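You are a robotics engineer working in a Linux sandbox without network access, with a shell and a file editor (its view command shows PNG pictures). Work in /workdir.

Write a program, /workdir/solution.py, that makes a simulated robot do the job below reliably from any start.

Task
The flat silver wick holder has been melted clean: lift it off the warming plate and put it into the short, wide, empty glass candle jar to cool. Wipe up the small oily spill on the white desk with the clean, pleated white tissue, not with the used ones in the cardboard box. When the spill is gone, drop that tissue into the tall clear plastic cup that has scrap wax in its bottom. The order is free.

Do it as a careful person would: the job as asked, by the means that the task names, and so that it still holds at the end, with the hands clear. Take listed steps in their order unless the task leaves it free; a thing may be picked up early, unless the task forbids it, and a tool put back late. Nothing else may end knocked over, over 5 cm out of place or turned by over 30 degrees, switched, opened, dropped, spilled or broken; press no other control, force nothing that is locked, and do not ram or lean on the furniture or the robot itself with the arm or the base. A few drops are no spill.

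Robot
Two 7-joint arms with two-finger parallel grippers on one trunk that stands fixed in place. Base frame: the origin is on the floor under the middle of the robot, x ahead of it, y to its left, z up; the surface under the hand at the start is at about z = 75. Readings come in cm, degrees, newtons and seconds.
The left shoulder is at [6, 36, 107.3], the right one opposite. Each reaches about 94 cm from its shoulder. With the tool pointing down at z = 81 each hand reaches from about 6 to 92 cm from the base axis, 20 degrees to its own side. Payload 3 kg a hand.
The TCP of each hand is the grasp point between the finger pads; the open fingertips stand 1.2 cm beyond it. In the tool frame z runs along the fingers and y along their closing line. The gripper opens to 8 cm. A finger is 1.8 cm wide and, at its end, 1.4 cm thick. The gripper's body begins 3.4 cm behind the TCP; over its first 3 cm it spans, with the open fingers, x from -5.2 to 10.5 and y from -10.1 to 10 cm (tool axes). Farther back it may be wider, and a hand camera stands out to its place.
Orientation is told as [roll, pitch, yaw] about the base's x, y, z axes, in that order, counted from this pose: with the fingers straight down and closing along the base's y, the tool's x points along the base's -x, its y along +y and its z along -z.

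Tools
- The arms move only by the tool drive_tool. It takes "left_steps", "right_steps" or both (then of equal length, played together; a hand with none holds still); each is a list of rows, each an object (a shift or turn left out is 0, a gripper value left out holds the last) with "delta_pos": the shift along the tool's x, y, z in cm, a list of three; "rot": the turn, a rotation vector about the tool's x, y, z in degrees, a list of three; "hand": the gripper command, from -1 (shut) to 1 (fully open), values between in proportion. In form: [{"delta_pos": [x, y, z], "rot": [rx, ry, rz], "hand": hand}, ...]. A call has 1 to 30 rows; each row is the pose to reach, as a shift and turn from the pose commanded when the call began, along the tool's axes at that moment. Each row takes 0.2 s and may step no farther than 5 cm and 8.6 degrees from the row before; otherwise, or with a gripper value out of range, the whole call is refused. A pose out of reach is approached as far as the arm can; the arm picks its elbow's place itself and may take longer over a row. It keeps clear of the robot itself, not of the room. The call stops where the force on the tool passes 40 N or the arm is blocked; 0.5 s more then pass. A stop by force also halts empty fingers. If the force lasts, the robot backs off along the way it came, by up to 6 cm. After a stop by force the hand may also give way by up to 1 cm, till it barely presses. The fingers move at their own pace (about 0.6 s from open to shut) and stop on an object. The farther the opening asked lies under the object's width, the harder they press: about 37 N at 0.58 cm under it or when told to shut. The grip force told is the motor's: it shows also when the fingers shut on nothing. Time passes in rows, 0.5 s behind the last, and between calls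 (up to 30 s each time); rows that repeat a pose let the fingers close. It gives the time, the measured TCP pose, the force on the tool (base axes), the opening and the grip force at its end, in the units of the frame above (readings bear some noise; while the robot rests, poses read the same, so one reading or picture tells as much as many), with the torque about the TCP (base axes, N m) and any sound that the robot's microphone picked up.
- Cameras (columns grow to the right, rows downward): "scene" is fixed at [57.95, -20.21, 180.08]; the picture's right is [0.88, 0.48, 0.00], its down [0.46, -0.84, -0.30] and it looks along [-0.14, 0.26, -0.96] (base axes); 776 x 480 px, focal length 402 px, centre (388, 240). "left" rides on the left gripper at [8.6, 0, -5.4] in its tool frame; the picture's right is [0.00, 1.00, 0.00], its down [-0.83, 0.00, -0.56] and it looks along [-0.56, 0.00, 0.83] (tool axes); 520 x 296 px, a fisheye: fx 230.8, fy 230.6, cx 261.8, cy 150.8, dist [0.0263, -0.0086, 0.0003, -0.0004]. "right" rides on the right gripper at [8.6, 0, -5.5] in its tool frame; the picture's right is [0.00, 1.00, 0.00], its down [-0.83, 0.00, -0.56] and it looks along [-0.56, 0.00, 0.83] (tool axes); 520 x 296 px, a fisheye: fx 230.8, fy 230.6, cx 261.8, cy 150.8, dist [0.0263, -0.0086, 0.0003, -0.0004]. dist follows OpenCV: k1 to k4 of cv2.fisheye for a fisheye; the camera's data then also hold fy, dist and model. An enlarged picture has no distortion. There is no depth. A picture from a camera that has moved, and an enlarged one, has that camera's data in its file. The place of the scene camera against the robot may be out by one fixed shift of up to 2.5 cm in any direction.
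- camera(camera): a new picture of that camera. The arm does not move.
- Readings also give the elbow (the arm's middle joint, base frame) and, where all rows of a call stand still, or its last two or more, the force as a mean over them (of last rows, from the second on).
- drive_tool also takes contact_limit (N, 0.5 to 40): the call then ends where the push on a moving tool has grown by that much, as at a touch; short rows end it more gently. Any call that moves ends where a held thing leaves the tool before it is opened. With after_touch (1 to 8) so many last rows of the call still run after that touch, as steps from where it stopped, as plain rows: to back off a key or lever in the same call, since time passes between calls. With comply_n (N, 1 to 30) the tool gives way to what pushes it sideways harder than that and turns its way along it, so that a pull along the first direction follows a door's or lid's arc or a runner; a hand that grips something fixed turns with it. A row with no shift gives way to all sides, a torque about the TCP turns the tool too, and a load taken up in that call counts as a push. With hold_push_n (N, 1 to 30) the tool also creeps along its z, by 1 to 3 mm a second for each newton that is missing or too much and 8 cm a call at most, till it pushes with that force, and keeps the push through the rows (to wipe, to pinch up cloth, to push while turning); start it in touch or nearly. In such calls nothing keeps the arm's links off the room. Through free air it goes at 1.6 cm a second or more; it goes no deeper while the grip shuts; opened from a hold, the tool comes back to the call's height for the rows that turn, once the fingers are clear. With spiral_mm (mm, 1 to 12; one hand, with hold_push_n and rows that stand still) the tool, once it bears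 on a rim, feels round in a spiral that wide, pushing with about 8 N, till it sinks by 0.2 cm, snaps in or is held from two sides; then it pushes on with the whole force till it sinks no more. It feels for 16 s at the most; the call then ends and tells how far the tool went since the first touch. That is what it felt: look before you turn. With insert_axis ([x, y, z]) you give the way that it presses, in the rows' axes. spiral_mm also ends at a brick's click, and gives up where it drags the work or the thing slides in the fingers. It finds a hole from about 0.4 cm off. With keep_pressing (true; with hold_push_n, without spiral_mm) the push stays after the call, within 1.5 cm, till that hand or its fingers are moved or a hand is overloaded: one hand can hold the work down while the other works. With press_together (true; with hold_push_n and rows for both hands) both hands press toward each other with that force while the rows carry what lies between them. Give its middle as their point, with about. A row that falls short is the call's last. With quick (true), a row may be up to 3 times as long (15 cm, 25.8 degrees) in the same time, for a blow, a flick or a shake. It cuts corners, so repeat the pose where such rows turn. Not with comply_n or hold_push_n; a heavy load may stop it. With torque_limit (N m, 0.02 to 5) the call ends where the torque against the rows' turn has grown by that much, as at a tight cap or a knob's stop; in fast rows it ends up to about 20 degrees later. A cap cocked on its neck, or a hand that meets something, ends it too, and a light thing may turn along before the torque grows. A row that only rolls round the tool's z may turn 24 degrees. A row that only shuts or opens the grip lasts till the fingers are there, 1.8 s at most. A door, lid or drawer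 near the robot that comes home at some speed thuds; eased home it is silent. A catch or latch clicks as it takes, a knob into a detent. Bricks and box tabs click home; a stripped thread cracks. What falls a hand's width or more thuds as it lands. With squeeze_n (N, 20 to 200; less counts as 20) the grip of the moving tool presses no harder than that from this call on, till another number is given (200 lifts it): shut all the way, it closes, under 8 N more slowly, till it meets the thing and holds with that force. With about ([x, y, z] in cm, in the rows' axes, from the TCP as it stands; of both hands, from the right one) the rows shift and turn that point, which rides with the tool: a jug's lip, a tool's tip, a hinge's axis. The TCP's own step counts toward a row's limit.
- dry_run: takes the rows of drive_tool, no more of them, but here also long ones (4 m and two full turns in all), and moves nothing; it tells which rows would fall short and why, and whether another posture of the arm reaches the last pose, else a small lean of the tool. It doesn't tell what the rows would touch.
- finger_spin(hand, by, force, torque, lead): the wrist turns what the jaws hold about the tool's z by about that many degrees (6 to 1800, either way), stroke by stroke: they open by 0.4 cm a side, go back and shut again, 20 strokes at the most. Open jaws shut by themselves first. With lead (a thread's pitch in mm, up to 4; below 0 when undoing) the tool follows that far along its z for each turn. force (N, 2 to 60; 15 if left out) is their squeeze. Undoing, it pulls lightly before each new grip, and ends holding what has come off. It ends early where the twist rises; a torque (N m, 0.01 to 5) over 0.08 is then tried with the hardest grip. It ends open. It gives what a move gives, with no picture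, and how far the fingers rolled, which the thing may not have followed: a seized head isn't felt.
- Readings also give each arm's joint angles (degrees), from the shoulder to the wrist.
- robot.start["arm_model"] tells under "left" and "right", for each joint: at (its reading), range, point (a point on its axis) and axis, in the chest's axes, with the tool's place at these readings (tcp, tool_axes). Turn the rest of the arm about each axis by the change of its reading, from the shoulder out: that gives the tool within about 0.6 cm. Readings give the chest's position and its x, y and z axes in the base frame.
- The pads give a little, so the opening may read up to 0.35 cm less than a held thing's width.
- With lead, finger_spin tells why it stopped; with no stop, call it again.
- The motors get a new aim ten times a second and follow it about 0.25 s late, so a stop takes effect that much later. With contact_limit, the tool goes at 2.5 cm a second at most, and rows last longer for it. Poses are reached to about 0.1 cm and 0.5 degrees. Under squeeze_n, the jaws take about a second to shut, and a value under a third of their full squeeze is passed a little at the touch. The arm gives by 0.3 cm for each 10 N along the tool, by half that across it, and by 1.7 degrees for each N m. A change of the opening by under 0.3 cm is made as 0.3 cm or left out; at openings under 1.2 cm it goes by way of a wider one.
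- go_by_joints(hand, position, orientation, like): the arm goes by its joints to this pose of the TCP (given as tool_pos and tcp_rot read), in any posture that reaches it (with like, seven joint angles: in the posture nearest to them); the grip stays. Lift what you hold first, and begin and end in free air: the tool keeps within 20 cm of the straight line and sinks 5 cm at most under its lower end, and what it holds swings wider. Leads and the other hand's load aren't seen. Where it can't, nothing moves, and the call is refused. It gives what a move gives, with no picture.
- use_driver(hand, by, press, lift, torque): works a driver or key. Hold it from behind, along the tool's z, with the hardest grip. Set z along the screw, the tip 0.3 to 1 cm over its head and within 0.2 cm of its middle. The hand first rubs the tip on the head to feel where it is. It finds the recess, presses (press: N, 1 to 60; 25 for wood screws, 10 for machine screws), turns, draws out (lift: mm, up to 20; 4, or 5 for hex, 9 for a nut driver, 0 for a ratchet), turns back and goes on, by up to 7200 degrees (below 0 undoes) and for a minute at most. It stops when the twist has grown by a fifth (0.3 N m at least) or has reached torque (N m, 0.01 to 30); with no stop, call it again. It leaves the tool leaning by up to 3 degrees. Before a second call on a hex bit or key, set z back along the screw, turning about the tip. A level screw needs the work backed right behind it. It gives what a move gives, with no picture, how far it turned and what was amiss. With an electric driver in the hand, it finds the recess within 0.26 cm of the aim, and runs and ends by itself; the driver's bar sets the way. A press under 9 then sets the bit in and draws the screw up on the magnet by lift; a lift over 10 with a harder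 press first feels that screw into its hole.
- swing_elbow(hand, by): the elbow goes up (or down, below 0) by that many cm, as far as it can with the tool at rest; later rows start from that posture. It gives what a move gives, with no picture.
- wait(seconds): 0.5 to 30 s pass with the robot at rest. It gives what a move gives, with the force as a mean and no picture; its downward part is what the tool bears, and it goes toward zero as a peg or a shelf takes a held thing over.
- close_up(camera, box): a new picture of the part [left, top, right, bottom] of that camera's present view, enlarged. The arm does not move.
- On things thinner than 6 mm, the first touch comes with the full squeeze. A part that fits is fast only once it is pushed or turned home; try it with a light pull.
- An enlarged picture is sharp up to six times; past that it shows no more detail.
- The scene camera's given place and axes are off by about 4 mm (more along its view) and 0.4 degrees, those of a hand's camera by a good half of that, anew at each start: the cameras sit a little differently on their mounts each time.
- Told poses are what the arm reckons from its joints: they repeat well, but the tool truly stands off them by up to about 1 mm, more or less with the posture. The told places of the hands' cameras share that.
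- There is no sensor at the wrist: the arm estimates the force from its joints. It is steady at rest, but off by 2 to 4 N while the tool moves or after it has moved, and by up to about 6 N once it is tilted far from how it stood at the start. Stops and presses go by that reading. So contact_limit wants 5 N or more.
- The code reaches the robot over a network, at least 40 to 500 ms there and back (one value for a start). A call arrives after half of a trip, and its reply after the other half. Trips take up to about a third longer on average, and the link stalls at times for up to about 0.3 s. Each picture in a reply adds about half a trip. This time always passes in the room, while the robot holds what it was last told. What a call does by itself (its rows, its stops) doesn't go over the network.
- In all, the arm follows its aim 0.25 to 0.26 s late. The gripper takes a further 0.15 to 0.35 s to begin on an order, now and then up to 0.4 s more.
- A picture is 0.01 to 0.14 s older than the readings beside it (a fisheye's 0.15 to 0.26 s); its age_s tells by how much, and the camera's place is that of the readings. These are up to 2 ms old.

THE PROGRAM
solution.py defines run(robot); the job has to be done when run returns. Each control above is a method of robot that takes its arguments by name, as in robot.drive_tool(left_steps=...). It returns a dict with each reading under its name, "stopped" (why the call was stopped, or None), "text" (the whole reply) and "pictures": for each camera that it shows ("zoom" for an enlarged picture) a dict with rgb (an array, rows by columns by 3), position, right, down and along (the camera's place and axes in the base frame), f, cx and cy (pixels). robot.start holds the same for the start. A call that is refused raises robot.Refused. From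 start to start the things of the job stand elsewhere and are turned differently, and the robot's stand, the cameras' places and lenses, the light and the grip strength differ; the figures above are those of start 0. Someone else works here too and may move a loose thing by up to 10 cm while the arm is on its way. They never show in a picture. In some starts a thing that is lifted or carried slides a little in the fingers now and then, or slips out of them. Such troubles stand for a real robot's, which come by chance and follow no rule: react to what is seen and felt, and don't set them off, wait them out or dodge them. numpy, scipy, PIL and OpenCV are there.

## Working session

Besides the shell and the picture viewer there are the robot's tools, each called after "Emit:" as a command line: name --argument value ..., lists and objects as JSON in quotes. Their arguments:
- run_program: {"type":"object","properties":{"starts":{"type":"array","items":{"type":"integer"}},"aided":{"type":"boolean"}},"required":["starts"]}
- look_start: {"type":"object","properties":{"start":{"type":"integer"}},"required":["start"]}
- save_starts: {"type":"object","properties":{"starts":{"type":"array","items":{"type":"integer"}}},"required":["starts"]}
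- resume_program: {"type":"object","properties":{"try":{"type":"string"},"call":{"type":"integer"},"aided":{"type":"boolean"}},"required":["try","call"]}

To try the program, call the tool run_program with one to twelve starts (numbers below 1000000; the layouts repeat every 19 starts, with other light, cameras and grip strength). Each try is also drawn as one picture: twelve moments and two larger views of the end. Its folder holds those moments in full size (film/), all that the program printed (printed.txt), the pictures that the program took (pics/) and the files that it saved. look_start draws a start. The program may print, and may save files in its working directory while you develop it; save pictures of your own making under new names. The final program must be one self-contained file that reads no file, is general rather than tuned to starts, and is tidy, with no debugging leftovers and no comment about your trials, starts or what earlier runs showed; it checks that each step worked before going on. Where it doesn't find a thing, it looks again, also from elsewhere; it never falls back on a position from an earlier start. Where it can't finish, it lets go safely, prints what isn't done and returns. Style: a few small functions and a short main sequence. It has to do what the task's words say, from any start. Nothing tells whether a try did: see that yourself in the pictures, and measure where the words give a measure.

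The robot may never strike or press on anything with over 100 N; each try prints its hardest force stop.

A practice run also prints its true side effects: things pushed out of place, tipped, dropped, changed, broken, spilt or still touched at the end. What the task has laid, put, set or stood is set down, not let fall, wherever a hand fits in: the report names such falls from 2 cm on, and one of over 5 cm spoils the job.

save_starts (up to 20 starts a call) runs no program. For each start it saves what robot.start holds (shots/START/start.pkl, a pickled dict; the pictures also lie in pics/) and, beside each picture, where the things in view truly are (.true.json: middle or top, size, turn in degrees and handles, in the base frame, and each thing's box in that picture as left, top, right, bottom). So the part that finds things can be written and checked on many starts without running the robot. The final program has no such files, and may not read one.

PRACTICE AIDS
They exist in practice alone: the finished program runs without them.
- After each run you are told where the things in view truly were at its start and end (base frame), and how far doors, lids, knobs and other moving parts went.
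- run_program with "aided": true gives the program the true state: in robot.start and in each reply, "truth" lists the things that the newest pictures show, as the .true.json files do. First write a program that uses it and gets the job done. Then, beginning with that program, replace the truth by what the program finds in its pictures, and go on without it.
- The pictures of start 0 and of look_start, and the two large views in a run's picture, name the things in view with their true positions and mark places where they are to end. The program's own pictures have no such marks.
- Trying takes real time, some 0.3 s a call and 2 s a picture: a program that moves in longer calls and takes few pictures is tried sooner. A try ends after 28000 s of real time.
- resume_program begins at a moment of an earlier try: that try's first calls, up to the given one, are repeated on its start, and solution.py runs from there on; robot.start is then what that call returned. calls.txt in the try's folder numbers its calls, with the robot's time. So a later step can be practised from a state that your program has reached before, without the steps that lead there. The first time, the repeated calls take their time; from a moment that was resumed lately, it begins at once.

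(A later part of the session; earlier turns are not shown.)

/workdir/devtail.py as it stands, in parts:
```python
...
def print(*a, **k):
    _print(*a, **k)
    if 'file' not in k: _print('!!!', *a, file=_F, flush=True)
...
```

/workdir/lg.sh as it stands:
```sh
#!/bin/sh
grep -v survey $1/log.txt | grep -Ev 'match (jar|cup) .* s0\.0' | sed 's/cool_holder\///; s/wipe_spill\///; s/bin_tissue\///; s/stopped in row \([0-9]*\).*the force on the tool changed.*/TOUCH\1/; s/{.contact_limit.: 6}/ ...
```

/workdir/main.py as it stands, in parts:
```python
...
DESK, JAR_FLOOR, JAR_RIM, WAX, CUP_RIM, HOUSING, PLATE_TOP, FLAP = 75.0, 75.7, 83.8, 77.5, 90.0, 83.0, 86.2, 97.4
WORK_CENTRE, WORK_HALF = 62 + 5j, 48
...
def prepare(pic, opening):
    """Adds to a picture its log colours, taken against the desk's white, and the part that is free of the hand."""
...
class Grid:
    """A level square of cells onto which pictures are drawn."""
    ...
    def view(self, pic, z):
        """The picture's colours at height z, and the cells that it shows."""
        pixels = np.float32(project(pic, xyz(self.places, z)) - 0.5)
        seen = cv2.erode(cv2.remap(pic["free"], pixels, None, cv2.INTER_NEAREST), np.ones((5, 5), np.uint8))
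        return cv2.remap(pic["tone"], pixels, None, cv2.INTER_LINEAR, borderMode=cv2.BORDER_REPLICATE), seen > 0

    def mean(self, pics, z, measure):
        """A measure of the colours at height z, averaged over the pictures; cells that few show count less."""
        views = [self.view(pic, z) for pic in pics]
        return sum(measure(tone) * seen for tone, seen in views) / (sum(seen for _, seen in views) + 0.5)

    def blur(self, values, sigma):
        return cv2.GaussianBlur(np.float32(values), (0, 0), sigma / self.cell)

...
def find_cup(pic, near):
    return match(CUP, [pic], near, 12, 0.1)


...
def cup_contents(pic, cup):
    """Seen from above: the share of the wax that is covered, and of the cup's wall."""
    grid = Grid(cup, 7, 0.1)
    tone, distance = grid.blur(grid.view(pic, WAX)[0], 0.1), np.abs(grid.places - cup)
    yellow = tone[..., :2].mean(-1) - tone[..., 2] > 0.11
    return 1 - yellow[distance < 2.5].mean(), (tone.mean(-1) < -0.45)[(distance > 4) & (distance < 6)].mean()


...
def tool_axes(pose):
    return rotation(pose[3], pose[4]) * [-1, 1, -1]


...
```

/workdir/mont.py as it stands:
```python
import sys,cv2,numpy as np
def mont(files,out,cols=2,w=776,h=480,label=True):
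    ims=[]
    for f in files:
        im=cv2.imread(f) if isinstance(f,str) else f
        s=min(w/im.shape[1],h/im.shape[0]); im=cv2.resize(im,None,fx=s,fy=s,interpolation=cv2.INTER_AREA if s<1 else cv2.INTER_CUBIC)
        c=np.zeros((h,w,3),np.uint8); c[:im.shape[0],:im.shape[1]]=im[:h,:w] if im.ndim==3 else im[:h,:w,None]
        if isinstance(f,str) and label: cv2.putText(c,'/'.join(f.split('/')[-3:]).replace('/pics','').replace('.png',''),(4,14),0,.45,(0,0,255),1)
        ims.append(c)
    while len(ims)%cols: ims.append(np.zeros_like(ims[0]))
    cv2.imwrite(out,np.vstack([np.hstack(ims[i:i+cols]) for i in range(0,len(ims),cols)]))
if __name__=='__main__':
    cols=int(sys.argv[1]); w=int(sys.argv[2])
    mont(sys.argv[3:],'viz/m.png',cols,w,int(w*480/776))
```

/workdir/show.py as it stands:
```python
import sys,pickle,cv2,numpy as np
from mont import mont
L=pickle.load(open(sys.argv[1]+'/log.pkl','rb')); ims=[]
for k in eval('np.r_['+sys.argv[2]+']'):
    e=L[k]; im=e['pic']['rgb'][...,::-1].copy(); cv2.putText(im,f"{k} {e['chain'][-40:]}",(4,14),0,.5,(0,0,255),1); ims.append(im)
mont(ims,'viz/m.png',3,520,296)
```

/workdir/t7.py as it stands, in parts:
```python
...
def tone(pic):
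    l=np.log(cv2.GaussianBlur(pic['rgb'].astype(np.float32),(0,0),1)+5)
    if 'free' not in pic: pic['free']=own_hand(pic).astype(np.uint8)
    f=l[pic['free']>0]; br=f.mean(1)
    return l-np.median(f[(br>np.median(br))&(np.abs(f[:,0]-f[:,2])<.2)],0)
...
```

```bash
cd /workdir && W=190 ./lg.sh runs/015_start44 | head -50
```

```text
 match plate (68.8,21.0) a99 s0.62 err 0.9
 match box (92.4,3.0) a3 s0.59 err 0.3
 match jar (50.5,-2.0) a0 s0.42 err 0.4
 match cup (72.8,-29.0) a0 s0.63 err 0.3
 find_tissue tissue (64.0,-12.8) a37 s0.51 z75.0 err 0.1
 find_spill (47.3,-18.1) a0 s0.13 z75.0 
26 29s achieve/holder_in_jar/seek/look/travel/travel right 9 [44.88, -47.99, 114.96] [0 0 0] w 8.01 0.1 F [4 0 1] 
27 31s achieve/holder_in_jar/seek/look/travel left 8 [54.59, -0.94, 96.44] [ 0 34 15] w 8.01 0.0 F [ 1 2 -1] 
29 picture 8 achieve/holder_in_jar/seek/look
 match jar (50.5,-1.4) a0 s0.57 err 0.4
 match cup (63.5,-23.4) a0 s0.11 err 10.5
 match jar (50.4,-1.4) a0 s0.56 err 0.3
30 achieve/place_holder/pick_holder/seek/look/choose dry: left : row 1 (row 1: the arm is stretched; short by 1.4 cm and 0.0 degrees; no clear posture reaches the last
31 achieve/place_holder/pick_holder/seek/look/choose dry: left : row 1 (row 1: the arm is stretched; short by 5.6 cm and 6.0 degrees; no clear posture reaches the last
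33 34s achieve/place_holder/pick_holder/seek/look/travel left 7 [71.73, 24.0, 101.96] [ 0 34 45] w 8.01 0.0 F [1 0 1] 
35 picture 9 achieve/place_holder/pick_holder/seek/look
 find_holder holder (68.5,22.4) a165 s0.53 z86.2 err 0.1
 find_holder holder (67.5,23.2) a165 s0.27 z75.0 err 1.3
37 42s achieve/place_holder/pick_holder left 1 [71.64, 24.01, 101.89] [ 0 34 45] w 5.01 0.0 F [1 0 0] 
38 44s achieve/place_holder/pick_holder/close_in/travel left 9 [69.86, 21.99, 95.68] [ 0 38 -15] w 5.01 0.1 F [1 1 0] 
40 picture 10 achieve/place_holder/pick_holder/close_in
 find_holder holder (68.7,22.3) a165 s0.41 z86.2 err 0.2
 match jar (50.0,-2.4) a0 s0.42 err 0.8
41 50s achieve/place_holder/pick_holder/close_in left 11 CL [70.49, 21.91, 90.23] [ 0 38 -15] w 5.01 0.1 F [1 0 0] 
43 picture 11 achieve/place_holder/pick_holder/close_in
 find_holder holder (68.7,22.3) a162 s0.38 z86.2 err 0.2
 match jar (50.4,-1.8) a0 s0.26 err 0.1
44 55s achieve/place_holder/pick_holder left 4 CL [70.3, 21.87, 88.75] [ 0 38 -15] w 5.01 0.0 F [0 1 0] 
45 58s achieve/place_holder/pick_holder left 16 CL [70.28, 21.9, 87.72] [ 0 38 -15] w 5.01 0.0 F [0 1 0] TOUCH11
46 59s achieve/place_holder/pick_holder left 1 [70.29, 21.9, 87.72] [ 0 38 -15] w 5.01 0.0 F [1 1 0] 
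47 60s achieve/place_holder/pick_holder left 1 {'squeeze_n': 25} [70.23, 21.84, 87.72] [ 0 38 -15] w 1.74 26.8 F [1 1 1] 
 moved waxy wick holder [68.4, 22.3, 86.6] -> [68.5, 22.4, 90.6] -16.0 0
48 61s achieve/place_holder/pick_holder left 4 [70.28, 21.88, 91.7] [ 0 38 -15] w 1.74 27.0 F [ 2 2 -1] 
49 achieve/place_holder/choose dry: left : row 1 (row 1: the arm is stretched; short by 4.9 cm and 0.0 degrees; another posture of the arm reache
50 achieve/place_holder/choose dry: left : row 1 (row 1: the arm is stretched; short by 4.9 cm and 0.0 degrees; another posture of the arm reache
51 achieve/place_holder/choose dry: left : row 1 (row 1: the arm is stretched; short by 4.9 cm and 0.0 degrees; another posture of the arm reache
52 achieve/place_holder/choose dry: left : row 1 (row 1: the arm is stretched; short by 4.9 cm and 0.0 degrees; another posture of the arm reache
53 achieve/place_holder/choose dry: left : row 1 (row 1: the arm is stretched; short by 4.9 cm and 0.0 degrees; another posture of the arm reache
54 achieve/place_holder/choose dry: left : row 1 (row 1: the arm is stretched; short by 4.9 cm and 0.0 degrees; another posture of the arm reache
55 achieve/place_holder/choose dry: left : row 1 (row 1: the arm is stretched; short by 4.9 cm and 0.0 degrees; another posture of the arm reache
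56 achieve/place_holder/choose dry: left : row 1 (row 1: the arm is stretched; short by 4.9 cm and 0.0 degrees; another posture of the arm reache
57 achieve/place_holder/choose dry: left : row 1 (row 1: the arm is stretched; short by 4.9 cm and 0.0 degrees; another posture of the arm reache
58 achieve/place_holder/choose dry: left : row 1 (row 1: the arm is stretched; short by 4.9 cm and 0.0 degrees; another posture of the arm reache
59 achieve/place_holder/choose dry: left : row 1 (row 1: the arm is stretched; short by 4.9 cm and 0.0 degrees; another posture of the arm reache
60 achieve/place_holder/choose dry: left : row 1 (row 1: the arm is stretched; short by 4.9 cm and 0.0 degrees; another posture of the arm reache
61 achieve/place_holder/choose dry: left : row 1 (row 1: the arm is stretched; short by 4.9 cm and 0.0 degrees; another posture of the arm reache
62 achieve/place_holder/choose dry: left : row 1 (row 1: the arm is stretched; short by 4.9 cm and 0.0 degrees; another posture of the arm reache
63 achieve/place_holder/choose dry: left : row 1, 6, 7, 8 (row 1: the arm is stretched; short by 4.9 cm and 0.0 degrees; another posture of the a
64 achieve/place_holder/choose dry: left : row 1, 6, 7, 8 (row 1: the arm is stretched; short by 4.9 cm and 0.0 degrees; another posture of the a
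65 achieve/place_holder/choose dry: left : row 1 (row 1: the arm is stretched; short by 4.9 cm and 0.0 degrees; another posture of the arm reache
```

```bash
cd /workdir && W=230 ./lg.sh runs/015_start42 | awk '/pick_tissue/{f=1} f' | head -50
```

```text
83 128s achieve/wipe/pick_tissue right 1 [49.4, -16.62, 95.96] [ 0 12 0] w 6.0 0.0 F [ 0 1 -3] 
85 130s achieve/wipe/pick_tissue/seek/look/travel right 4 [66.3, -12.24, 99.74] [ 0 12 0] w 6.0 0.0 F [ 0 -2 -1] 
87 picture 20 achieve/wipe/pick_tissue/seek/look
 match cup (54.0,-25.9) a0 s0.40 err 0.5
 find_tissue tissue (58.8,-12.5) a36 s0.40 z75.0 err 0.2
89 133s achieve/wipe/pick_tissue/close_in/travel right 6 [58.74, -12.52, 88.19] [ 0 0 20] w 6.0 0.0 F [0 0 0] 
91 picture 21 achieve/wipe/pick_tissue/close_in
 find_tissue tissue (58.8,-12.8) a37 s0.42 z75.0 err 0.2
 match cup (57.6,-15.0) a0 s0.13 err 11.8
92 138s achieve/wipe/pick_tissue/close_in right 15 CL [58.66, -12.5, 81.22] [ 0 0 20] w 6.0 0.1 F [0 0 0] 
94 picture 22 achieve/wipe/pick_tissue/close_in
 find_tissue tissue (58.8,-12.5) a36 s0.44 z75.0 err 0.2
 match cup (47.2,-17.9) a0 s0.13 err 10.9
95 142s achieve/wipe/pick_tissue right 9 CL [58.77, -12.52, 77.14] [ 0 0 20] w 6.0 0.1 F [ 0 1 -1] 
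96 144s achieve/wipe/pick_tissue right 15 CL [58.82, -12.49, 76.32] [ 0 0 20] w 6.0 0.0 F [1 0 0] TOUCH9
 moved tissue [58.9, -12.5, 75.4] -> [58.9, -12.2, 75.7]
97 150s achieve/wipe/pick_tissue right 1 [58.76, -12.5, 76.32] [ 0 0 20] w 0.23 6.1 F [ 0 -1 -1] 
 moved tissue [58.9, -12.2, 75.7] -> [58.9, -12.3, 83.3]
98 152s achieve/wipe/pick_tissue right 8 [58.78, -12.58, 84.25] [ 0 0 20] w 0.23 6.5 F [ 0 -1 -3] 
 moved tissue [58.9, -12.3, 83.3] -> [34.9, -14.0, 81.5]
100 158s achieve/wipe/travel right 20 [34.37, -14.03, 82.26] [ 0 -15 -20] w 0.23 6.7 F [ 0 0 -1] 
 moved tissue [34.9, -14.0, 81.5] -> [34.9, -14.1, 76.4]
101 161s achieve/wipe right 11 CL [34.37, -14.17, 77.08] [ 0 -15 -20] w 0.23 6.5 F [ 0 -1 1] 
 moved tissue [34.9, -14.1, 76.4] -> [34.9, -14.1, 76.0]
102 163s achieve/wipe right 15 CL [34.41, -14.15, 76.54] [ 0 -15 -20] w 0.23 6.1 F [ 0 1 -1] TOUCH6
 moved tissue [34.9, -14.1, 76.0] -> [38.9, -13.7, 75.9]
103 168s achieve/wipe right 24 {'hold_push_n': 5} [38.43, -13.59, 76.5] [ 0 -15 -20] w 0.23 6.4 F [ 2 -2 5] 
 moved tissue [38.9, -13.7, 75.9] -> [37.7, -16.6, 75.9]
104 174s achieve/wipe right 24 {'hold_push_n': 5} [37.13, -16.76, 76.49] [ 0 -15 -20] w 0.23 6.5 F [2 4 9] 
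 moved tissue [37.7, -16.6, 75.9] -> [40.0, -17.2, 75.8]
105 180s achieve/wipe right 24 {'hold_push_n': 5} [39.77, -17.29, 76.54] [ 0 -15 -20] w 0.23 6.3 F [ 0 0 -1] 
 moved tissue [40.0, -17.2, 75.8] -> [45.6, -19.0, 75.8]
106 182s achieve/wipe right 6 {'hold_push_n': 5} [45.34, -19.03, 76.52] [ 0 -15 -20] w 0.23 6.3 F [-2 0 1] 
 moved tissue [45.6, -19.0, 75.8] -> [45.6, -19.1, 83.5]
107 184s achieve/wipe right 8 [45.3, -19.12, 84.37] [ 0 -15 -20] w 0.23 6.3 F [ 1 0 -2] 
 moved tissue [45.6, -19.1, 83.5] -> [49.1, -16.7, 95.0]
109 187s achieve/spill_gone/look/travel right 13 [49.24, -16.82, 95.89] [ 0 12 0] w 0.23 6.5 F [ 0 0 -2] 
111 picture 23 achieve/spill_gone/look
 match cup (54.0,-26.6) a0 s0.40 err 0.4
 oily_cells 1382 cells at 42.9-17.0j 
 moved tissue [49.0, -16.7, 95.0] -> [40.5, -24.1, 81.2]
113 193s achieve/wipe/travel right 14 [40.19, -24.14, 82.1] [ 0 -15 -20] w 0.23 6.5 F [ 0 -1 0] 
 moved tissue [40.5, -24.1, 81.2] -> [40.4, -24.1, 76.4]
114 196s achieve/wipe right 10 CL [40.11, -24.1, 77.22] [ 0 -15 -20] w 0.23 6.5 F [ 0 -2 0] 
 moved tissue [40.4, -24.1, 76.4] -> [40.4, -24.0, 75.8]
115 198s achieve/wipe right 16 CL [40.09, -24.04, 76.5] [ 0 -15 -20] w 0.23 6.9 F [0 0 1] TOUCH7
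 moved tissue [40.4, -24.0, 75.8] -> [41.1, -22.2, 75.7]
116 199s achieve/wipe right 24 {'hold_push_n': 5} [40.9, -22.08, 76.49] [ 0 -15 -20] w 0.23 6.7 F [-1 -1 3] stopped in row 4 (right hand): the force on the tool passed its limit at 40 N (the readings are from after the stop); the 
 moved tissue [41.1, -22.2, 75.7] -> [41.1, -22.2, 83.5]
117 201s achieve/wipe right 8 [40.85, -22.14, 84.46] [ 0 -15 -20] w 0.23 6.5 F [ 0 1 -2] 
```

```bash
cd /workdir && ls runs/015_start42 runs/015_start42/film; sed -n 100,120p runs/015_start42/calls.txt | cut -c1-400; cat runs/015_start42/printed.txt | cut -c1-500 | head -20; cat kin.py; grep -n "match plate\|match box\|match jar\|match cup\|find_spill" runs/015_start42/log.txt | head -6
```

```text
runs/015_start42:
calls.txt
film
film.png
log.pkl
log.txt
pics
printed.txt
solution.py

runs/015_start42/film:
00_0s.png
01_17s.png
02_45s.png
03_62s.png
04_88s.png
05_115s.png
06_138s.png
07_180s.png
08_212s.png
09_250s.png
10_314s.png
11_360s.png
100 158.3 s drive_tool
101 161.2 s drive_tool
102 163.0 s drive_tool
103 168.5 s drive_tool
104 174.4 s drive_tool
105 179.8 s drive_tool
106 181.7 s drive_tool
107 183.9 s drive_tool
108 184.0 s dry_run
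109 187.3 s drive_tool
110 188.4 s wait
111 188.5 s camera
112 189.5 s dry_run
113 192.9 s drive_tool
114 195.6 s drive_tool
115 197.6 s drive_tool
116 199.0 s drive_tool
117 201.2 s drive_tool
118 201.3 s dry_run
119 205.4 s drive_tool
120 206.5 s wait
Looking again: the wick holder is no longer where it was
Looking again: the wiping was stopped (stopped in row 4 (right hand): the force on the tool passed its limit at 40 N (the readings are from after the stop); the commanded pose is now the measured one)
Looking again: the wiping was stopped (stopped in row 4 (right hand): the force on the tool passed its limit at 40 N (the readings are from after the stop); the commanded pose is now the measured one)
Looking again: the wiping was stopped (stopped in row 4 (right hand): the force on the tool passed its limit at 40 N (the readings are from after the stop); the commanded pose is now the measured one)
Looking again: the wiping was stopped (stopped in row 4 (right hand): the force on the tool passed its limit at 40 N (the readings are from after the stop); the commanded pose is now the measured one)
Looking again: the wiping was stopped (stopped in row 4 (right hand): the force on the tool passed its limit at 40 N (the readings are from after the stop); the commanded pose is now the measured one)
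Looking again: the wiping was stopped (stopped in row 4 (right hand): the force on the tool passed its limit at 40 N (the readings are from after the stop); the commanded pose is now the measured one)
Looking again: the wiping was stopped (stopped in row 4 (right hand): the force on the tool passed its limit at 40 N (the readings are from after the stop); the commanded pose is now the measured one)
Looking again: the wiping was stopped (stopped in row 24 (right hand): the force on the tool passed its limit at 40 N (the readings are from after the stop); the commanded pose is now the measured one)
Not done: the spill is not wiped up
Not done: the tissue is not in the cup
import numpy as np,pickle
from scipy.spatial.transform import Rotation as Rot
from scipy.optimize import least_squares
R0=np.diag([-1.,1,-1])
S=pickle.load(open('shots/0/start.pkl','rb'))
def fk(m,q):
    R=np.eye(3); t=np.zeros(3); pts=[]
    for a,p,d in zip(np.array(m['axis']),np.array(m['point']),np.array(q)-m['at']):
        pts.append(R@p+t)
        Q=Rot.from_rotvec(a/np.linalg.norm(a)*d,degrees=True).as_matrix()
        t=t+R@(p-Q@p); R=R@Q
    c=np.array([0,0,107.3])
    return R@m['tcp']+t+c,R@np.array(m['tool_axes']).T,np.array(pts)+c
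def ik(m,p,R,q0):
    lo,hi=np.array(m['range']).T; mid=(lo+hi)/2; half=(hi-lo)/2
    def f(q):
        P,Q,_=fk(m,q)
        return np.r_[P-p,Rot.from_matrix(Q.T@R).as_rotvec(degrees=True)*.5,.5*((q-mid)/half)**5,(q[2])*.002]
    r=least_squares(f,np.clip(q0,lo+1,hi-1),bounds=(lo,hi),max_nfev=60)
    return r.x,np.linalg.norm(r.fun[:6]),np.minimum(r.x-lo,hi-r.x)
def ori(yaw,pitch): return Rot.from_euler('xyz',[0,pitch,yaw],degrees=True).as_matrix()@R0
if __name__=='__main__':
    m=S['arm_model']['left']
    for p,pitch in [([71,15,88],35),([56,35,88],35),([50,5,77],35),([31,24,84],-35),([38,-5,84],-35),([41,40,84],-35),([50,0,84],-35)]:
        o=''
        for yaw in range(-270,121,30):
            q0=np.array(m['at']); q0[6]+=yaw
            q,e,mg=ik(m,np.array(p),ori(yaw,pitch),q0)
            o+=f' {yaw}:'+('X' if e>.3 else f'{mg.min():.0f}/j{mg.argmin()+1}')
        print(p,pitch,o)
17:    match plate (64.0,20.6) a99 s0.58 z0.0 err 0.5
18:    match box (87.2,3.4) a3 s0.69 z0.0 err 0.3
19:    match jar (37.5,28.0) a0 s0.54 z0.0 err 0.4
20:    match cup (54.0,-26.2) a0 s0.60 z0.0 err 0.1
22:    find_spill  (42.2,-16.6) a0 s0.13 z75.0 
26:    match jar (37.1,27.6) a0 s0.54 z0.0 err 0.2
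```

```bash
cd /workdir && python3 show.py runs/015_start39 '26,29,30,31,32,34'
```

```text
(no output)
```

View /workdir/viz/m.png

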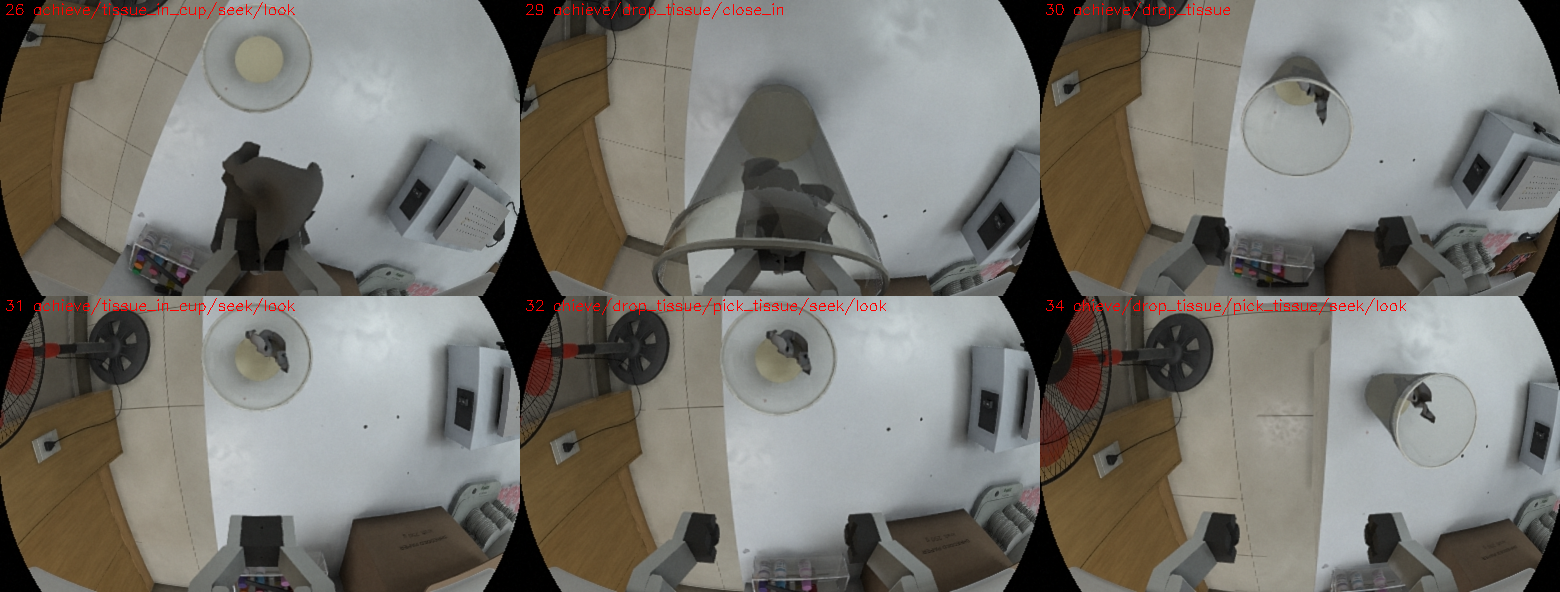

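```bash
cd /workdir && W=150 ./lg.sh runs/015_start42 | grep -E "hold_push|oily|TOUCH" | tail -42; python3 - <<'E'
import pickle,numpy as np
S=pickle.load(open('shots/0/start.pkl','rb'))
m=S['arm_model']['right']
for k,v in m.items(): print(k,v)
E
```

```text
59 88s achieve/place_holder/pick_holder left 15 CL [64.42, 17.04, 87.71] [ 0 38 -90] w 5.0 0.0 F [ 3 -2 1] TOUCH10
71 108s achieve/place_holder left 16 CL [37.16, 28.01, 82.75] [ 0 -30 -90] w 1.65 20.2 F [-2 0 0] TOUCH9
 oily_cells 1560 cells at 41.9-16.9j 
96 144s achieve/wipe/pick_tissue right 15 CL [58.82, -12.49, 76.32] [ 0 0 20] w 6.0 0.0 F [1 0 0] TOUCH9
102 163s achieve/wipe right 15 CL [34.41, -14.15, 76.54] [ 0 -15 -20] w 0.23 6.1 F [ 0 1 -1] TOUCH6
103 168s achieve/wipe right 24 {'hold_push_n': 5} [38.43, -13.59, 76.5] [ 0 -15 -20] w 0.23 6.4 F [ 2 -2 5] 
104 174s achieve/wipe right 24 {'hold_push_n': 5} [37.13, -16.76, 76.49] [ 0 -15 -20] w 0.23 6.5 F [2 4 9] 
105 180s achieve/wipe right 24 {'hold_push_n': 5} [39.77, -17.29, 76.54] [ 0 -15 -20] w 0.23 6.3 F [ 0 0 -1] 
106 182s achieve/wipe right 6 {'hold_push_n': 5} [45.34, -19.03, 76.52] [ 0 -15 -20] w 0.23 6.3 F [-2 0 1] 
 oily_cells 1382 cells at 42.9-17.0j 
115 198s achieve/wipe right 16 CL [40.09, -24.04, 76.5] [ 0 -15 -20] w 0.23 6.9 F [0 0 1] TOUCH7
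116 199s achieve/wipe right 24 {'hold_push_n': 5} [40.9, -22.08, 76.49] [ 0 -15 -20] w 0.23 6.7 F [-1 -1 3] stopped in row 4 (right hand): the force o
 oily_cells 1341 cells at 43.0-17.0j 
125 217s achieve/wipe right 15 CL [40.22, -24.1, 76.51] [ 0 -15 -20] w 0.23 6.8 F [ 0 -1 0] TOUCH7
126 218s achieve/wipe right 24 {'hold_push_n': 5} [41.07, -22.15, 76.49] [ 0 -15 -20] w 0.23 6.1 F [-2 0 3] stopped in row 4 (right hand): the force o
 oily_cells 1307 cells at 43.0-17.0j 
135 236s achieve/wipe right 15 CL [40.3, -24.07, 76.51] [ 0 -15 -20] w 0.23 6.3 F [ 1 -2 -1] TOUCH7
136 237s achieve/wipe right 24 {'hold_push_n': 5} [40.91, -22.66, 76.52] [ 0 -15 -20] w 0.23 6.4 F [ 0 -1 0] stopped in row 4 (right hand): the force 
 oily_cells 1290 cells at 43.0-17.0j 
145 255s achieve/wipe right 15 CL [40.3, -24.05, 76.5] [ 0 -15 -20] w 0.23 6.9 F [ 0 -1 -1] TOUCH7
146 256s achieve/wipe right 24 {'hold_push_n': 5} [40.77, -22.72, 76.52] [ 0 -15 -20] w 0.23 6.3 F [ 0 0 -1] stopped in row 4 (right hand): the force 
 oily_cells 1272 cells at 43.0-17.0j 
155 274s achieve/wipe right 15 CL [40.29, -24.01, 76.55] [ 0 -15 -20] w 0.23 6.3 F [0 0 0] TOUCH7
156 280s achieve/wipe right 24 {'hold_push_n': 5} [39.9, -20.1, 76.51] [ 0 -15 -20] w 0.23 6.4 F [ 4 -3 9] 
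157 281s achieve/wipe right 24 {'hold_push_n': 5} [40.18, -18.47, 76.52] [ 0 -15 -20] w 0.23 6.3 F [-1 0 6] stopped in row 4 (right hand): the force o
 oily_cells 770 cells at 43.0-16.6j 
166 298s achieve/wipe right 15 CL [39.96, -23.15, 76.54] [ 0 -15 -20] w 0.23 6.3 F [1 0 1] TOUCH7
167 300s achieve/wipe right 24 {'hold_push_n': 5} [40.68, -21.32, 76.51] [ 0 -15 -20] w 0.23 6.0 F [-1 1 5] stopped in row 4 (right hand): the force o
 oily_cells 746 cells at 43.0-16.6j 
176 316s achieve/wipe right 16 CL [40.0, -23.03, 76.55] [ 0 -15 -20] w 0.23 5.9 F [ 0 -1 0] TOUCH7
177 317s achieve/wipe right 24 {'hold_push_n': 5} [40.61, -21.59, 76.53] [ 0 -15 -20] w 0.23 5.8 F [ 0 -1 3] stopped in row 4 (right hand): the force 
 oily_cells 727 cells at 43.0-16.5j 
186 333s achieve/wipe right 15 CL [40.41, -23.11, 76.54] [ 0 -15 -20] w 0.23 5.8 F [0 0 3] TOUCH6
187 339s achieve/wipe right 24 {'hold_push_n': 5} [40.15, -17.7, 76.7] [ 0 -15 -20] w 0.23 5.7 F [0 0 0] stopped in row 24 (right hand): the force on 
 oily_cells 258 cells at 43.0-16.2j 
195 355s achieve/withdraw right 22 CL [58.77, -12.37, 76.41] [ 0 0 20] w 0.23 6.5 F [ 0 -1 0] TOUCH22
at [5.65, -6.32, 3.53, 107.57, 0.45, 78.78, 9.16]
range [[-164.0, 164.0], [-99.0, 99.0], [-164.0, 164.0], [6.0, 174.0], [-164.0, 164.0], [-33.0, 179.0], [-209.0, 119.0]]
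point [[6.0, -36.0, 0.0], [6.0, -36.0, 0.0], [2.54, -36.34, 31.41], [10.63, -35.03, 32.31], [49.4, -28.77, 32.91], [49.4, -28.77, 32.91], [58.09, -27.38, 22.2]]
axis [[0.0, 0.0, 1.0], [-0.0985, 0.9951, 0.0], [-0.1095, -0.0108, 0.9939], [-0.1593, 0.9872, -0.0068], [0.9684, 0.1549, -0.1953], [-0.1577, 0.9875, 0.0009], [-0.0007, 0.0008, -1.0]]
slides [False, False, False, False, False, False, False]
tcp [58.08, -27.37, 12.2]
tool_axes [[-1.0, 0.0015, 0.0007], [0.0015, 1.0, 0.0008], [-0.0007, 0.0008, -1.0]]
```

View /workdir/runs/015_start42/film.png

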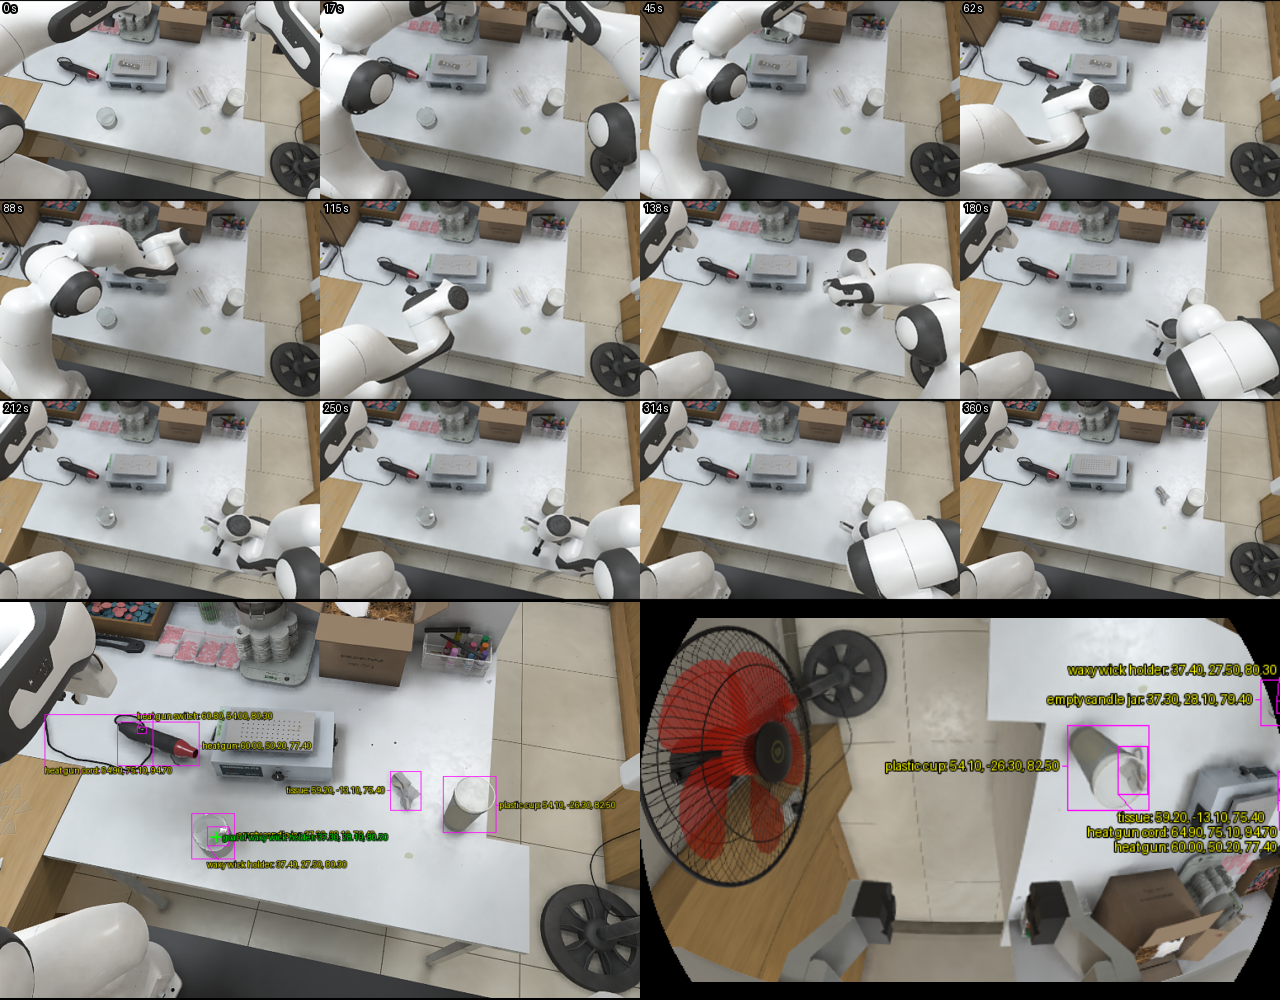

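```bash
cd /workdir && cat data.py | head -30; python3 - <<'E'
import pickle,glob,numpy as np,json
for s in range(19):
    f=glob.glob(f'shots/{s}/**/*scene*.true.json',recursive=True)
    T={}
    for g in glob.glob(f'shots/{s}/**/*.true.json',recursive=True):
        j=json.load(open(g)); j=j if isinstance(j,list) else j.get('things',j)
        for t in j: T[t['name']]=t
    if s==0: print(list(T))
    def c(n): 
        t=T.get(n); return (np.round(t['centre'][:2]).astype(int).tolist(), t.get('yaw')) if t else None
    print(s,c('waxy wick holder'),c('warming plate'),c('empty candle jar'),c('plastic cup'),c('tissue'))
E
```

```text
import pickle,glob,numpy as np
def logs():
    for f in sorted(glob.glob('runs/0[01][089]_start*/log.pkl'),key=lambda f:int(f.split('start')[1].split('/')[0])):
        log=pickle.load(open(f,'rb')); yield f.split('start')[1].split('/')[0],log,log[-1][3]
def pics(log,tag,zoom=False): return [(z if zoom else p) for t,p,z,_ in log if t==tag]
['waxy wick holder', 'empty candle jar', 'tissue', 'plastic cup', 'warming plate dial', 'warming plate', 'warming plate switch', 'front box flap', 'used tissue']
0 ([69, 15], -86.0) ([69, 20], -82.0) ([37, 28], 67.0) ([64, -26], -7.0) ([64, -13], None)
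1 ([66, 20], 90.0) ([64, 20], -82.0) ([31, 24], -26.0) ([64, -26], -79.0) ([59, -13], None)
2 ([56, 35], -81.0) ([59, 30], -82.0) ([41, 40], 175.0) ([78, -8], -84.0) ([54, -3], None)
3 ([62, 27], 4.0) ([64, 20], -82.0) ([33, 8], -28.0) ([67, -24], 171.0) ([59, -13], None)
4 ([63, 24], -94.0) ([64, 20], -82.0) ([37, 28], 10.0) ([54, -26], -22.0) ([59, -13], None)
5 ([63, 17], -113.0) ([64, 20], -82.0) ([34, 20], 24.0) ([81, -22], 146.0) ([59, -13], None)
6 ([68, 22], -16.0) ([69, 20], -82.0) ([50, -2], 36.0) ([73, -29], -44.0) ([64, -13], None)
7 ([66, 16], 27.0) ([64, 20], -82.0) ([33, 5], 178.0) ([75, -8], -120.0) ([59, -13], None)
8 ([65, 22], -9.0) ([64, 25], -82.0) ([46, 7], 113.0) ([66, -22], 140.0) ([59, -8], None)
9 ([68, 22], 49.0) ([69, 20], -82.0) ([49, 34], -36.0) ([78, -19], 48.0) ([64, -13], None)
10 ([62, 28], 162.0) ([64, 25], -82.0) ([34, 32], -93.0) ([81, -18], -48.0) ([59, -8], None)
11 ([71, 16], -58.0) ([69, 20], -82.0) ([36, 0], 53.0) ([88, -28], -124.0) ([64, -13], None)
12 ([69, 27], 8.0) ([69, 20], -82.0) ([38, -5], -48.0) ([89, -26], -110.0) ([64, -13], None)
13 ([69, 15], 155.0) ([69, 20], -82.0) ([42, 2], 55.0) ([81, -25], -16.0) ([64, -13], None)
14 ([68, 23], -167.0) ([69, 20], -82.0) ([49, 30], 28.0) ([77, -17], -178.0) ([64, -13], None)
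15 ([62, 18], 71.0) ([64, 20], -82.0) ([42, 24], -45.0) ([78, -21], 107.0) ([59, -13], None)
16 ([65, 15], -149.0) ([64, 20], -82.0) ([46, 14], -81.0) ([79, -29], 150.0) ([59, -13], None)
17 ([70, 23], -122.0) ([69, 20], -82.0) ([38, 2], 99.0) ([77, -10], 142.0) ([64, -13], None)
18 ([67, 18], -80.0) ([64, 20], -82.0) ([46, 27], 45.0) ([72, -17], -26.0) ([59, -13], None)
```

```bash
cd /workdir && cp main.py main_v1.py && cat > t11.py <<'E'
import pickle,glob,numpy as np,cv2
from main import *
from mont import mont
from scipy import ndimage
ims=[]
for f in sorted(glob.glob('runs/013_start*/log.pkl'))+['runs/012_start38/log.pkl']:
    L=pickle.load(open(f,'rb'))
    pics=[prepare(e['pic'],e['width']) for e in L if 'survey' in e['chain']][:8]
    grid = Grid(WORK_CENTRE, WORK_HALF + 15, 0.5)
    white = grid.mean(pics, DESK, lambda tone: (tone.mean(-1) > -0.55) & (np.ptp(grid.blur(tone, 0.5), axis=-1) < 0.1))
    labels,_=ndimage.label(grid.blur(white,1)>0.4)
    desk=labels==1+np.bincount(labels.ravel())[1:].argmax()
    closed=ndimage.binary_fill_holes(ndimage.distance_transform_edt(ndimage.distance_transform_edt(~desk)<=24)>24)
    im=np.stack([grid.mean(pics,DESK,lambda t:t[...,c]) for c in (2,1,0)],-1)
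    im=np.uint8(np.clip(np.exp(im)*200,0,255)).copy()
    for m,col in((desk,(0,255,0)),(closed,(0,0,255))):
        cs,_=cv2.findContours(np.uint8(m),cv2.RETR_LIST,cv2.CHAIN_APPROX_NONE); cv2.drawContours(im,cs,-1,col,1)
    ims.append(im[::-1,::-1].copy())
mont(ims,'viz/m.png',4,380,380)
sh=np.array([6,36,107.3]); p=np.array([69.86,21.99,95.68,-15,38]); l=(sh-p[:3])@tool_axes(p); print(np.hypot(np.hypot(*l[:2])-8.8,l[2]+20.7))
for p in ([70.3,21.9,87.7,-15,38],[71,27.2,87.7,8,38],[75,15,87.7,0,38],[75,15,87.7,0,15],[73,15,87.7,-30,38]):
    p=np.array(p);l=(sh-p[:3])@tool_axes(p); print(p,np.hypot(np.hypot(*l[:2])-8.8,l[2]+20.7))
E
python3 t11.py
```

```text
71.88779177058659
[ 70.3  21.9  87.7 -15.   38. ] 71.65474802192419
[71.  27.2 87.7  8.  38. ] 70.92530291527886
[75.  15.  87.7  0.  38. ] 77.36281846059019
[75.  15.  87.7  0.  15. ] 68.79202335540708
[ 73.   15.   87.7 -30.   38. ] 75.72096250705249
```

View /workdir/viz/m.png

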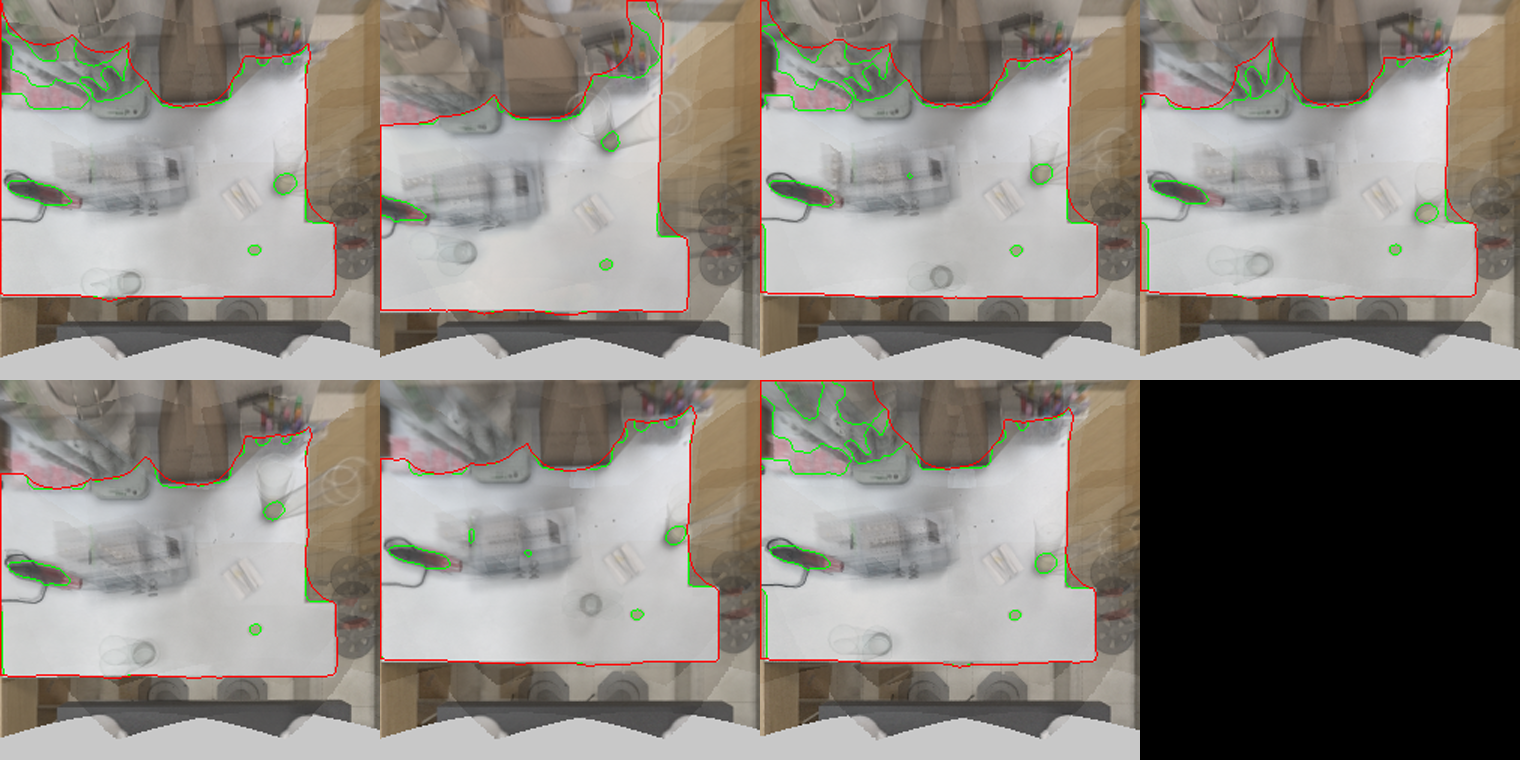

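```bash
cd /workdir && cat > t12.py <<'E'
import pickle,glob,numpy as np,cv2,sys
from main import *
from mont import mont
ims=[]
for f in sorted(glob.glob('runs/01[2-9]_start*/log.pkl')):
    L=pickle.load(open(f,'rb')); n=0
    for k,e in enumerate(L):
        if ('in_cup' in e['chain'] or 'bin_tissue' in e['chain']) and 'look' in e['chain'] and 'pick' not in e['chain'] and n<2:
            n+=1
            pic=prepare(e['pic'],e['width']); T=e['truth']; c=complex(*T['plastic cup']['centre'][:2]); c=find_cup(pic,c).place
            g=Grid(c,7,.1); t=g.blur(g.view(pic,CUP_RIM)[0],.1); d=abs(g.places-c)
            print(f[5:17],k,T['tissue']['centre'][2],np.round(cup_contents(pic,c),2),[round((t.mean(-1)<-th)[d<3.6].mean(),3) for th in (.25,.35,.45,.6)], round(float(np.median(t.mean(-1)[d<3.6])),2))
            ims.append(np.uint8(np.clip(np.exp(g.view(pic,CUP_RIM)[0][...,::-1])*200,0,255)))
mont(ims,'viz/m.png',6,200,200)
E
python3 t12.py
```

```text
012_start38/ 40 78.4 [0.86 0.  ] [np.float64(0.355), np.float64(0.275), np.float64(0.231), np.float64(0.138)] -0.15
013_start39/ 26 99.9 [0. 0.] [np.float64(0.137), np.float64(0.007), np.float64(0.0), np.float64(0.0)] -0.18
013_start39/ 29 97.2 [0.2  0.36] [np.float64(0.422), np.float64(0.372), np.float64(0.36), np.float64(0.34)] -0.2
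013_start40/ 24 99.6 [0. 0.] [np.float64(0.001), np.float64(0.0), np.float64(0.0), np.float64(0.0)] -0.07
013_start40/ 27 78.2 [0.92 0.  ] [np.float64(0.329), np.float64(0.268), np.float64(0.232), np.float64(0.168)] -0.13
013_start41/ 22 99.2 [0. 0.] [np.float64(0.111), np.float64(0.001), np.float64(0.0), np.float64(0.0)] -0.15
013_start41/ 25 78.4 [0.91 0.  ] [np.float64(0.345), np.float64(0.268), np.float64(0.235), np.float64(0.172)] -0.15
013_start43/ 22 99.6 [0. 0.] [np.float64(0.127), np.float64(0.012), np.float64(0.0), np.float64(0.0)] -0.17
013_start43/ 25 97.6 [0.52 0.24] [np.float64(0.419), np.float64(0.374), np.float64(0.276), np.float64(0.089)] -0.16
013_start44/ 26 99.6 [0. 0.] [np.float64(0.12), np.float64(0.004), np.float64(0.0), np.float64(0.0)] -0.15
013_start44/ 29 78.4 [0.96 0.  ] [np.float64(0.426), np.float64(0.307), np.float64(0.261), np.float64(0.181)] -0.22
015_start39/ 26 99.5 [0. 0.] [np.float64(0.088), np.float64(0.0), np.float64(0.0), np.float64(0.0)] -0.14
015_start39/ 31 81.2 [0.22 0.  ] [np.float64(0.408), np.float64(0.252), np.float64(0.157), np.float64(0.118)] -0.21
015_start43/ 22 99.6 [0. 0.] [np.float64(0.062), np.float64(0.0), np.float64(0.0), np.float64(0.0)] -0.12
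015_start43/ 27 78.0 [0.83 0.  ] [np.float64(0.405), np.float64(0.286), np.float64(0.219), np.float64(0.158)] -0.19
015_start44/ 19 99.9 [0. 0.] [np.float64(0.126), np.float64(0.001), np.float64(0.0), np.float64(0.0)] -0.15
015_start44/ 24 78.3 [0.79 0.  ] [np.float64(0.535), np.float64(0.291), np.float64(0.211), np.float64(0.134)] -0.26
```

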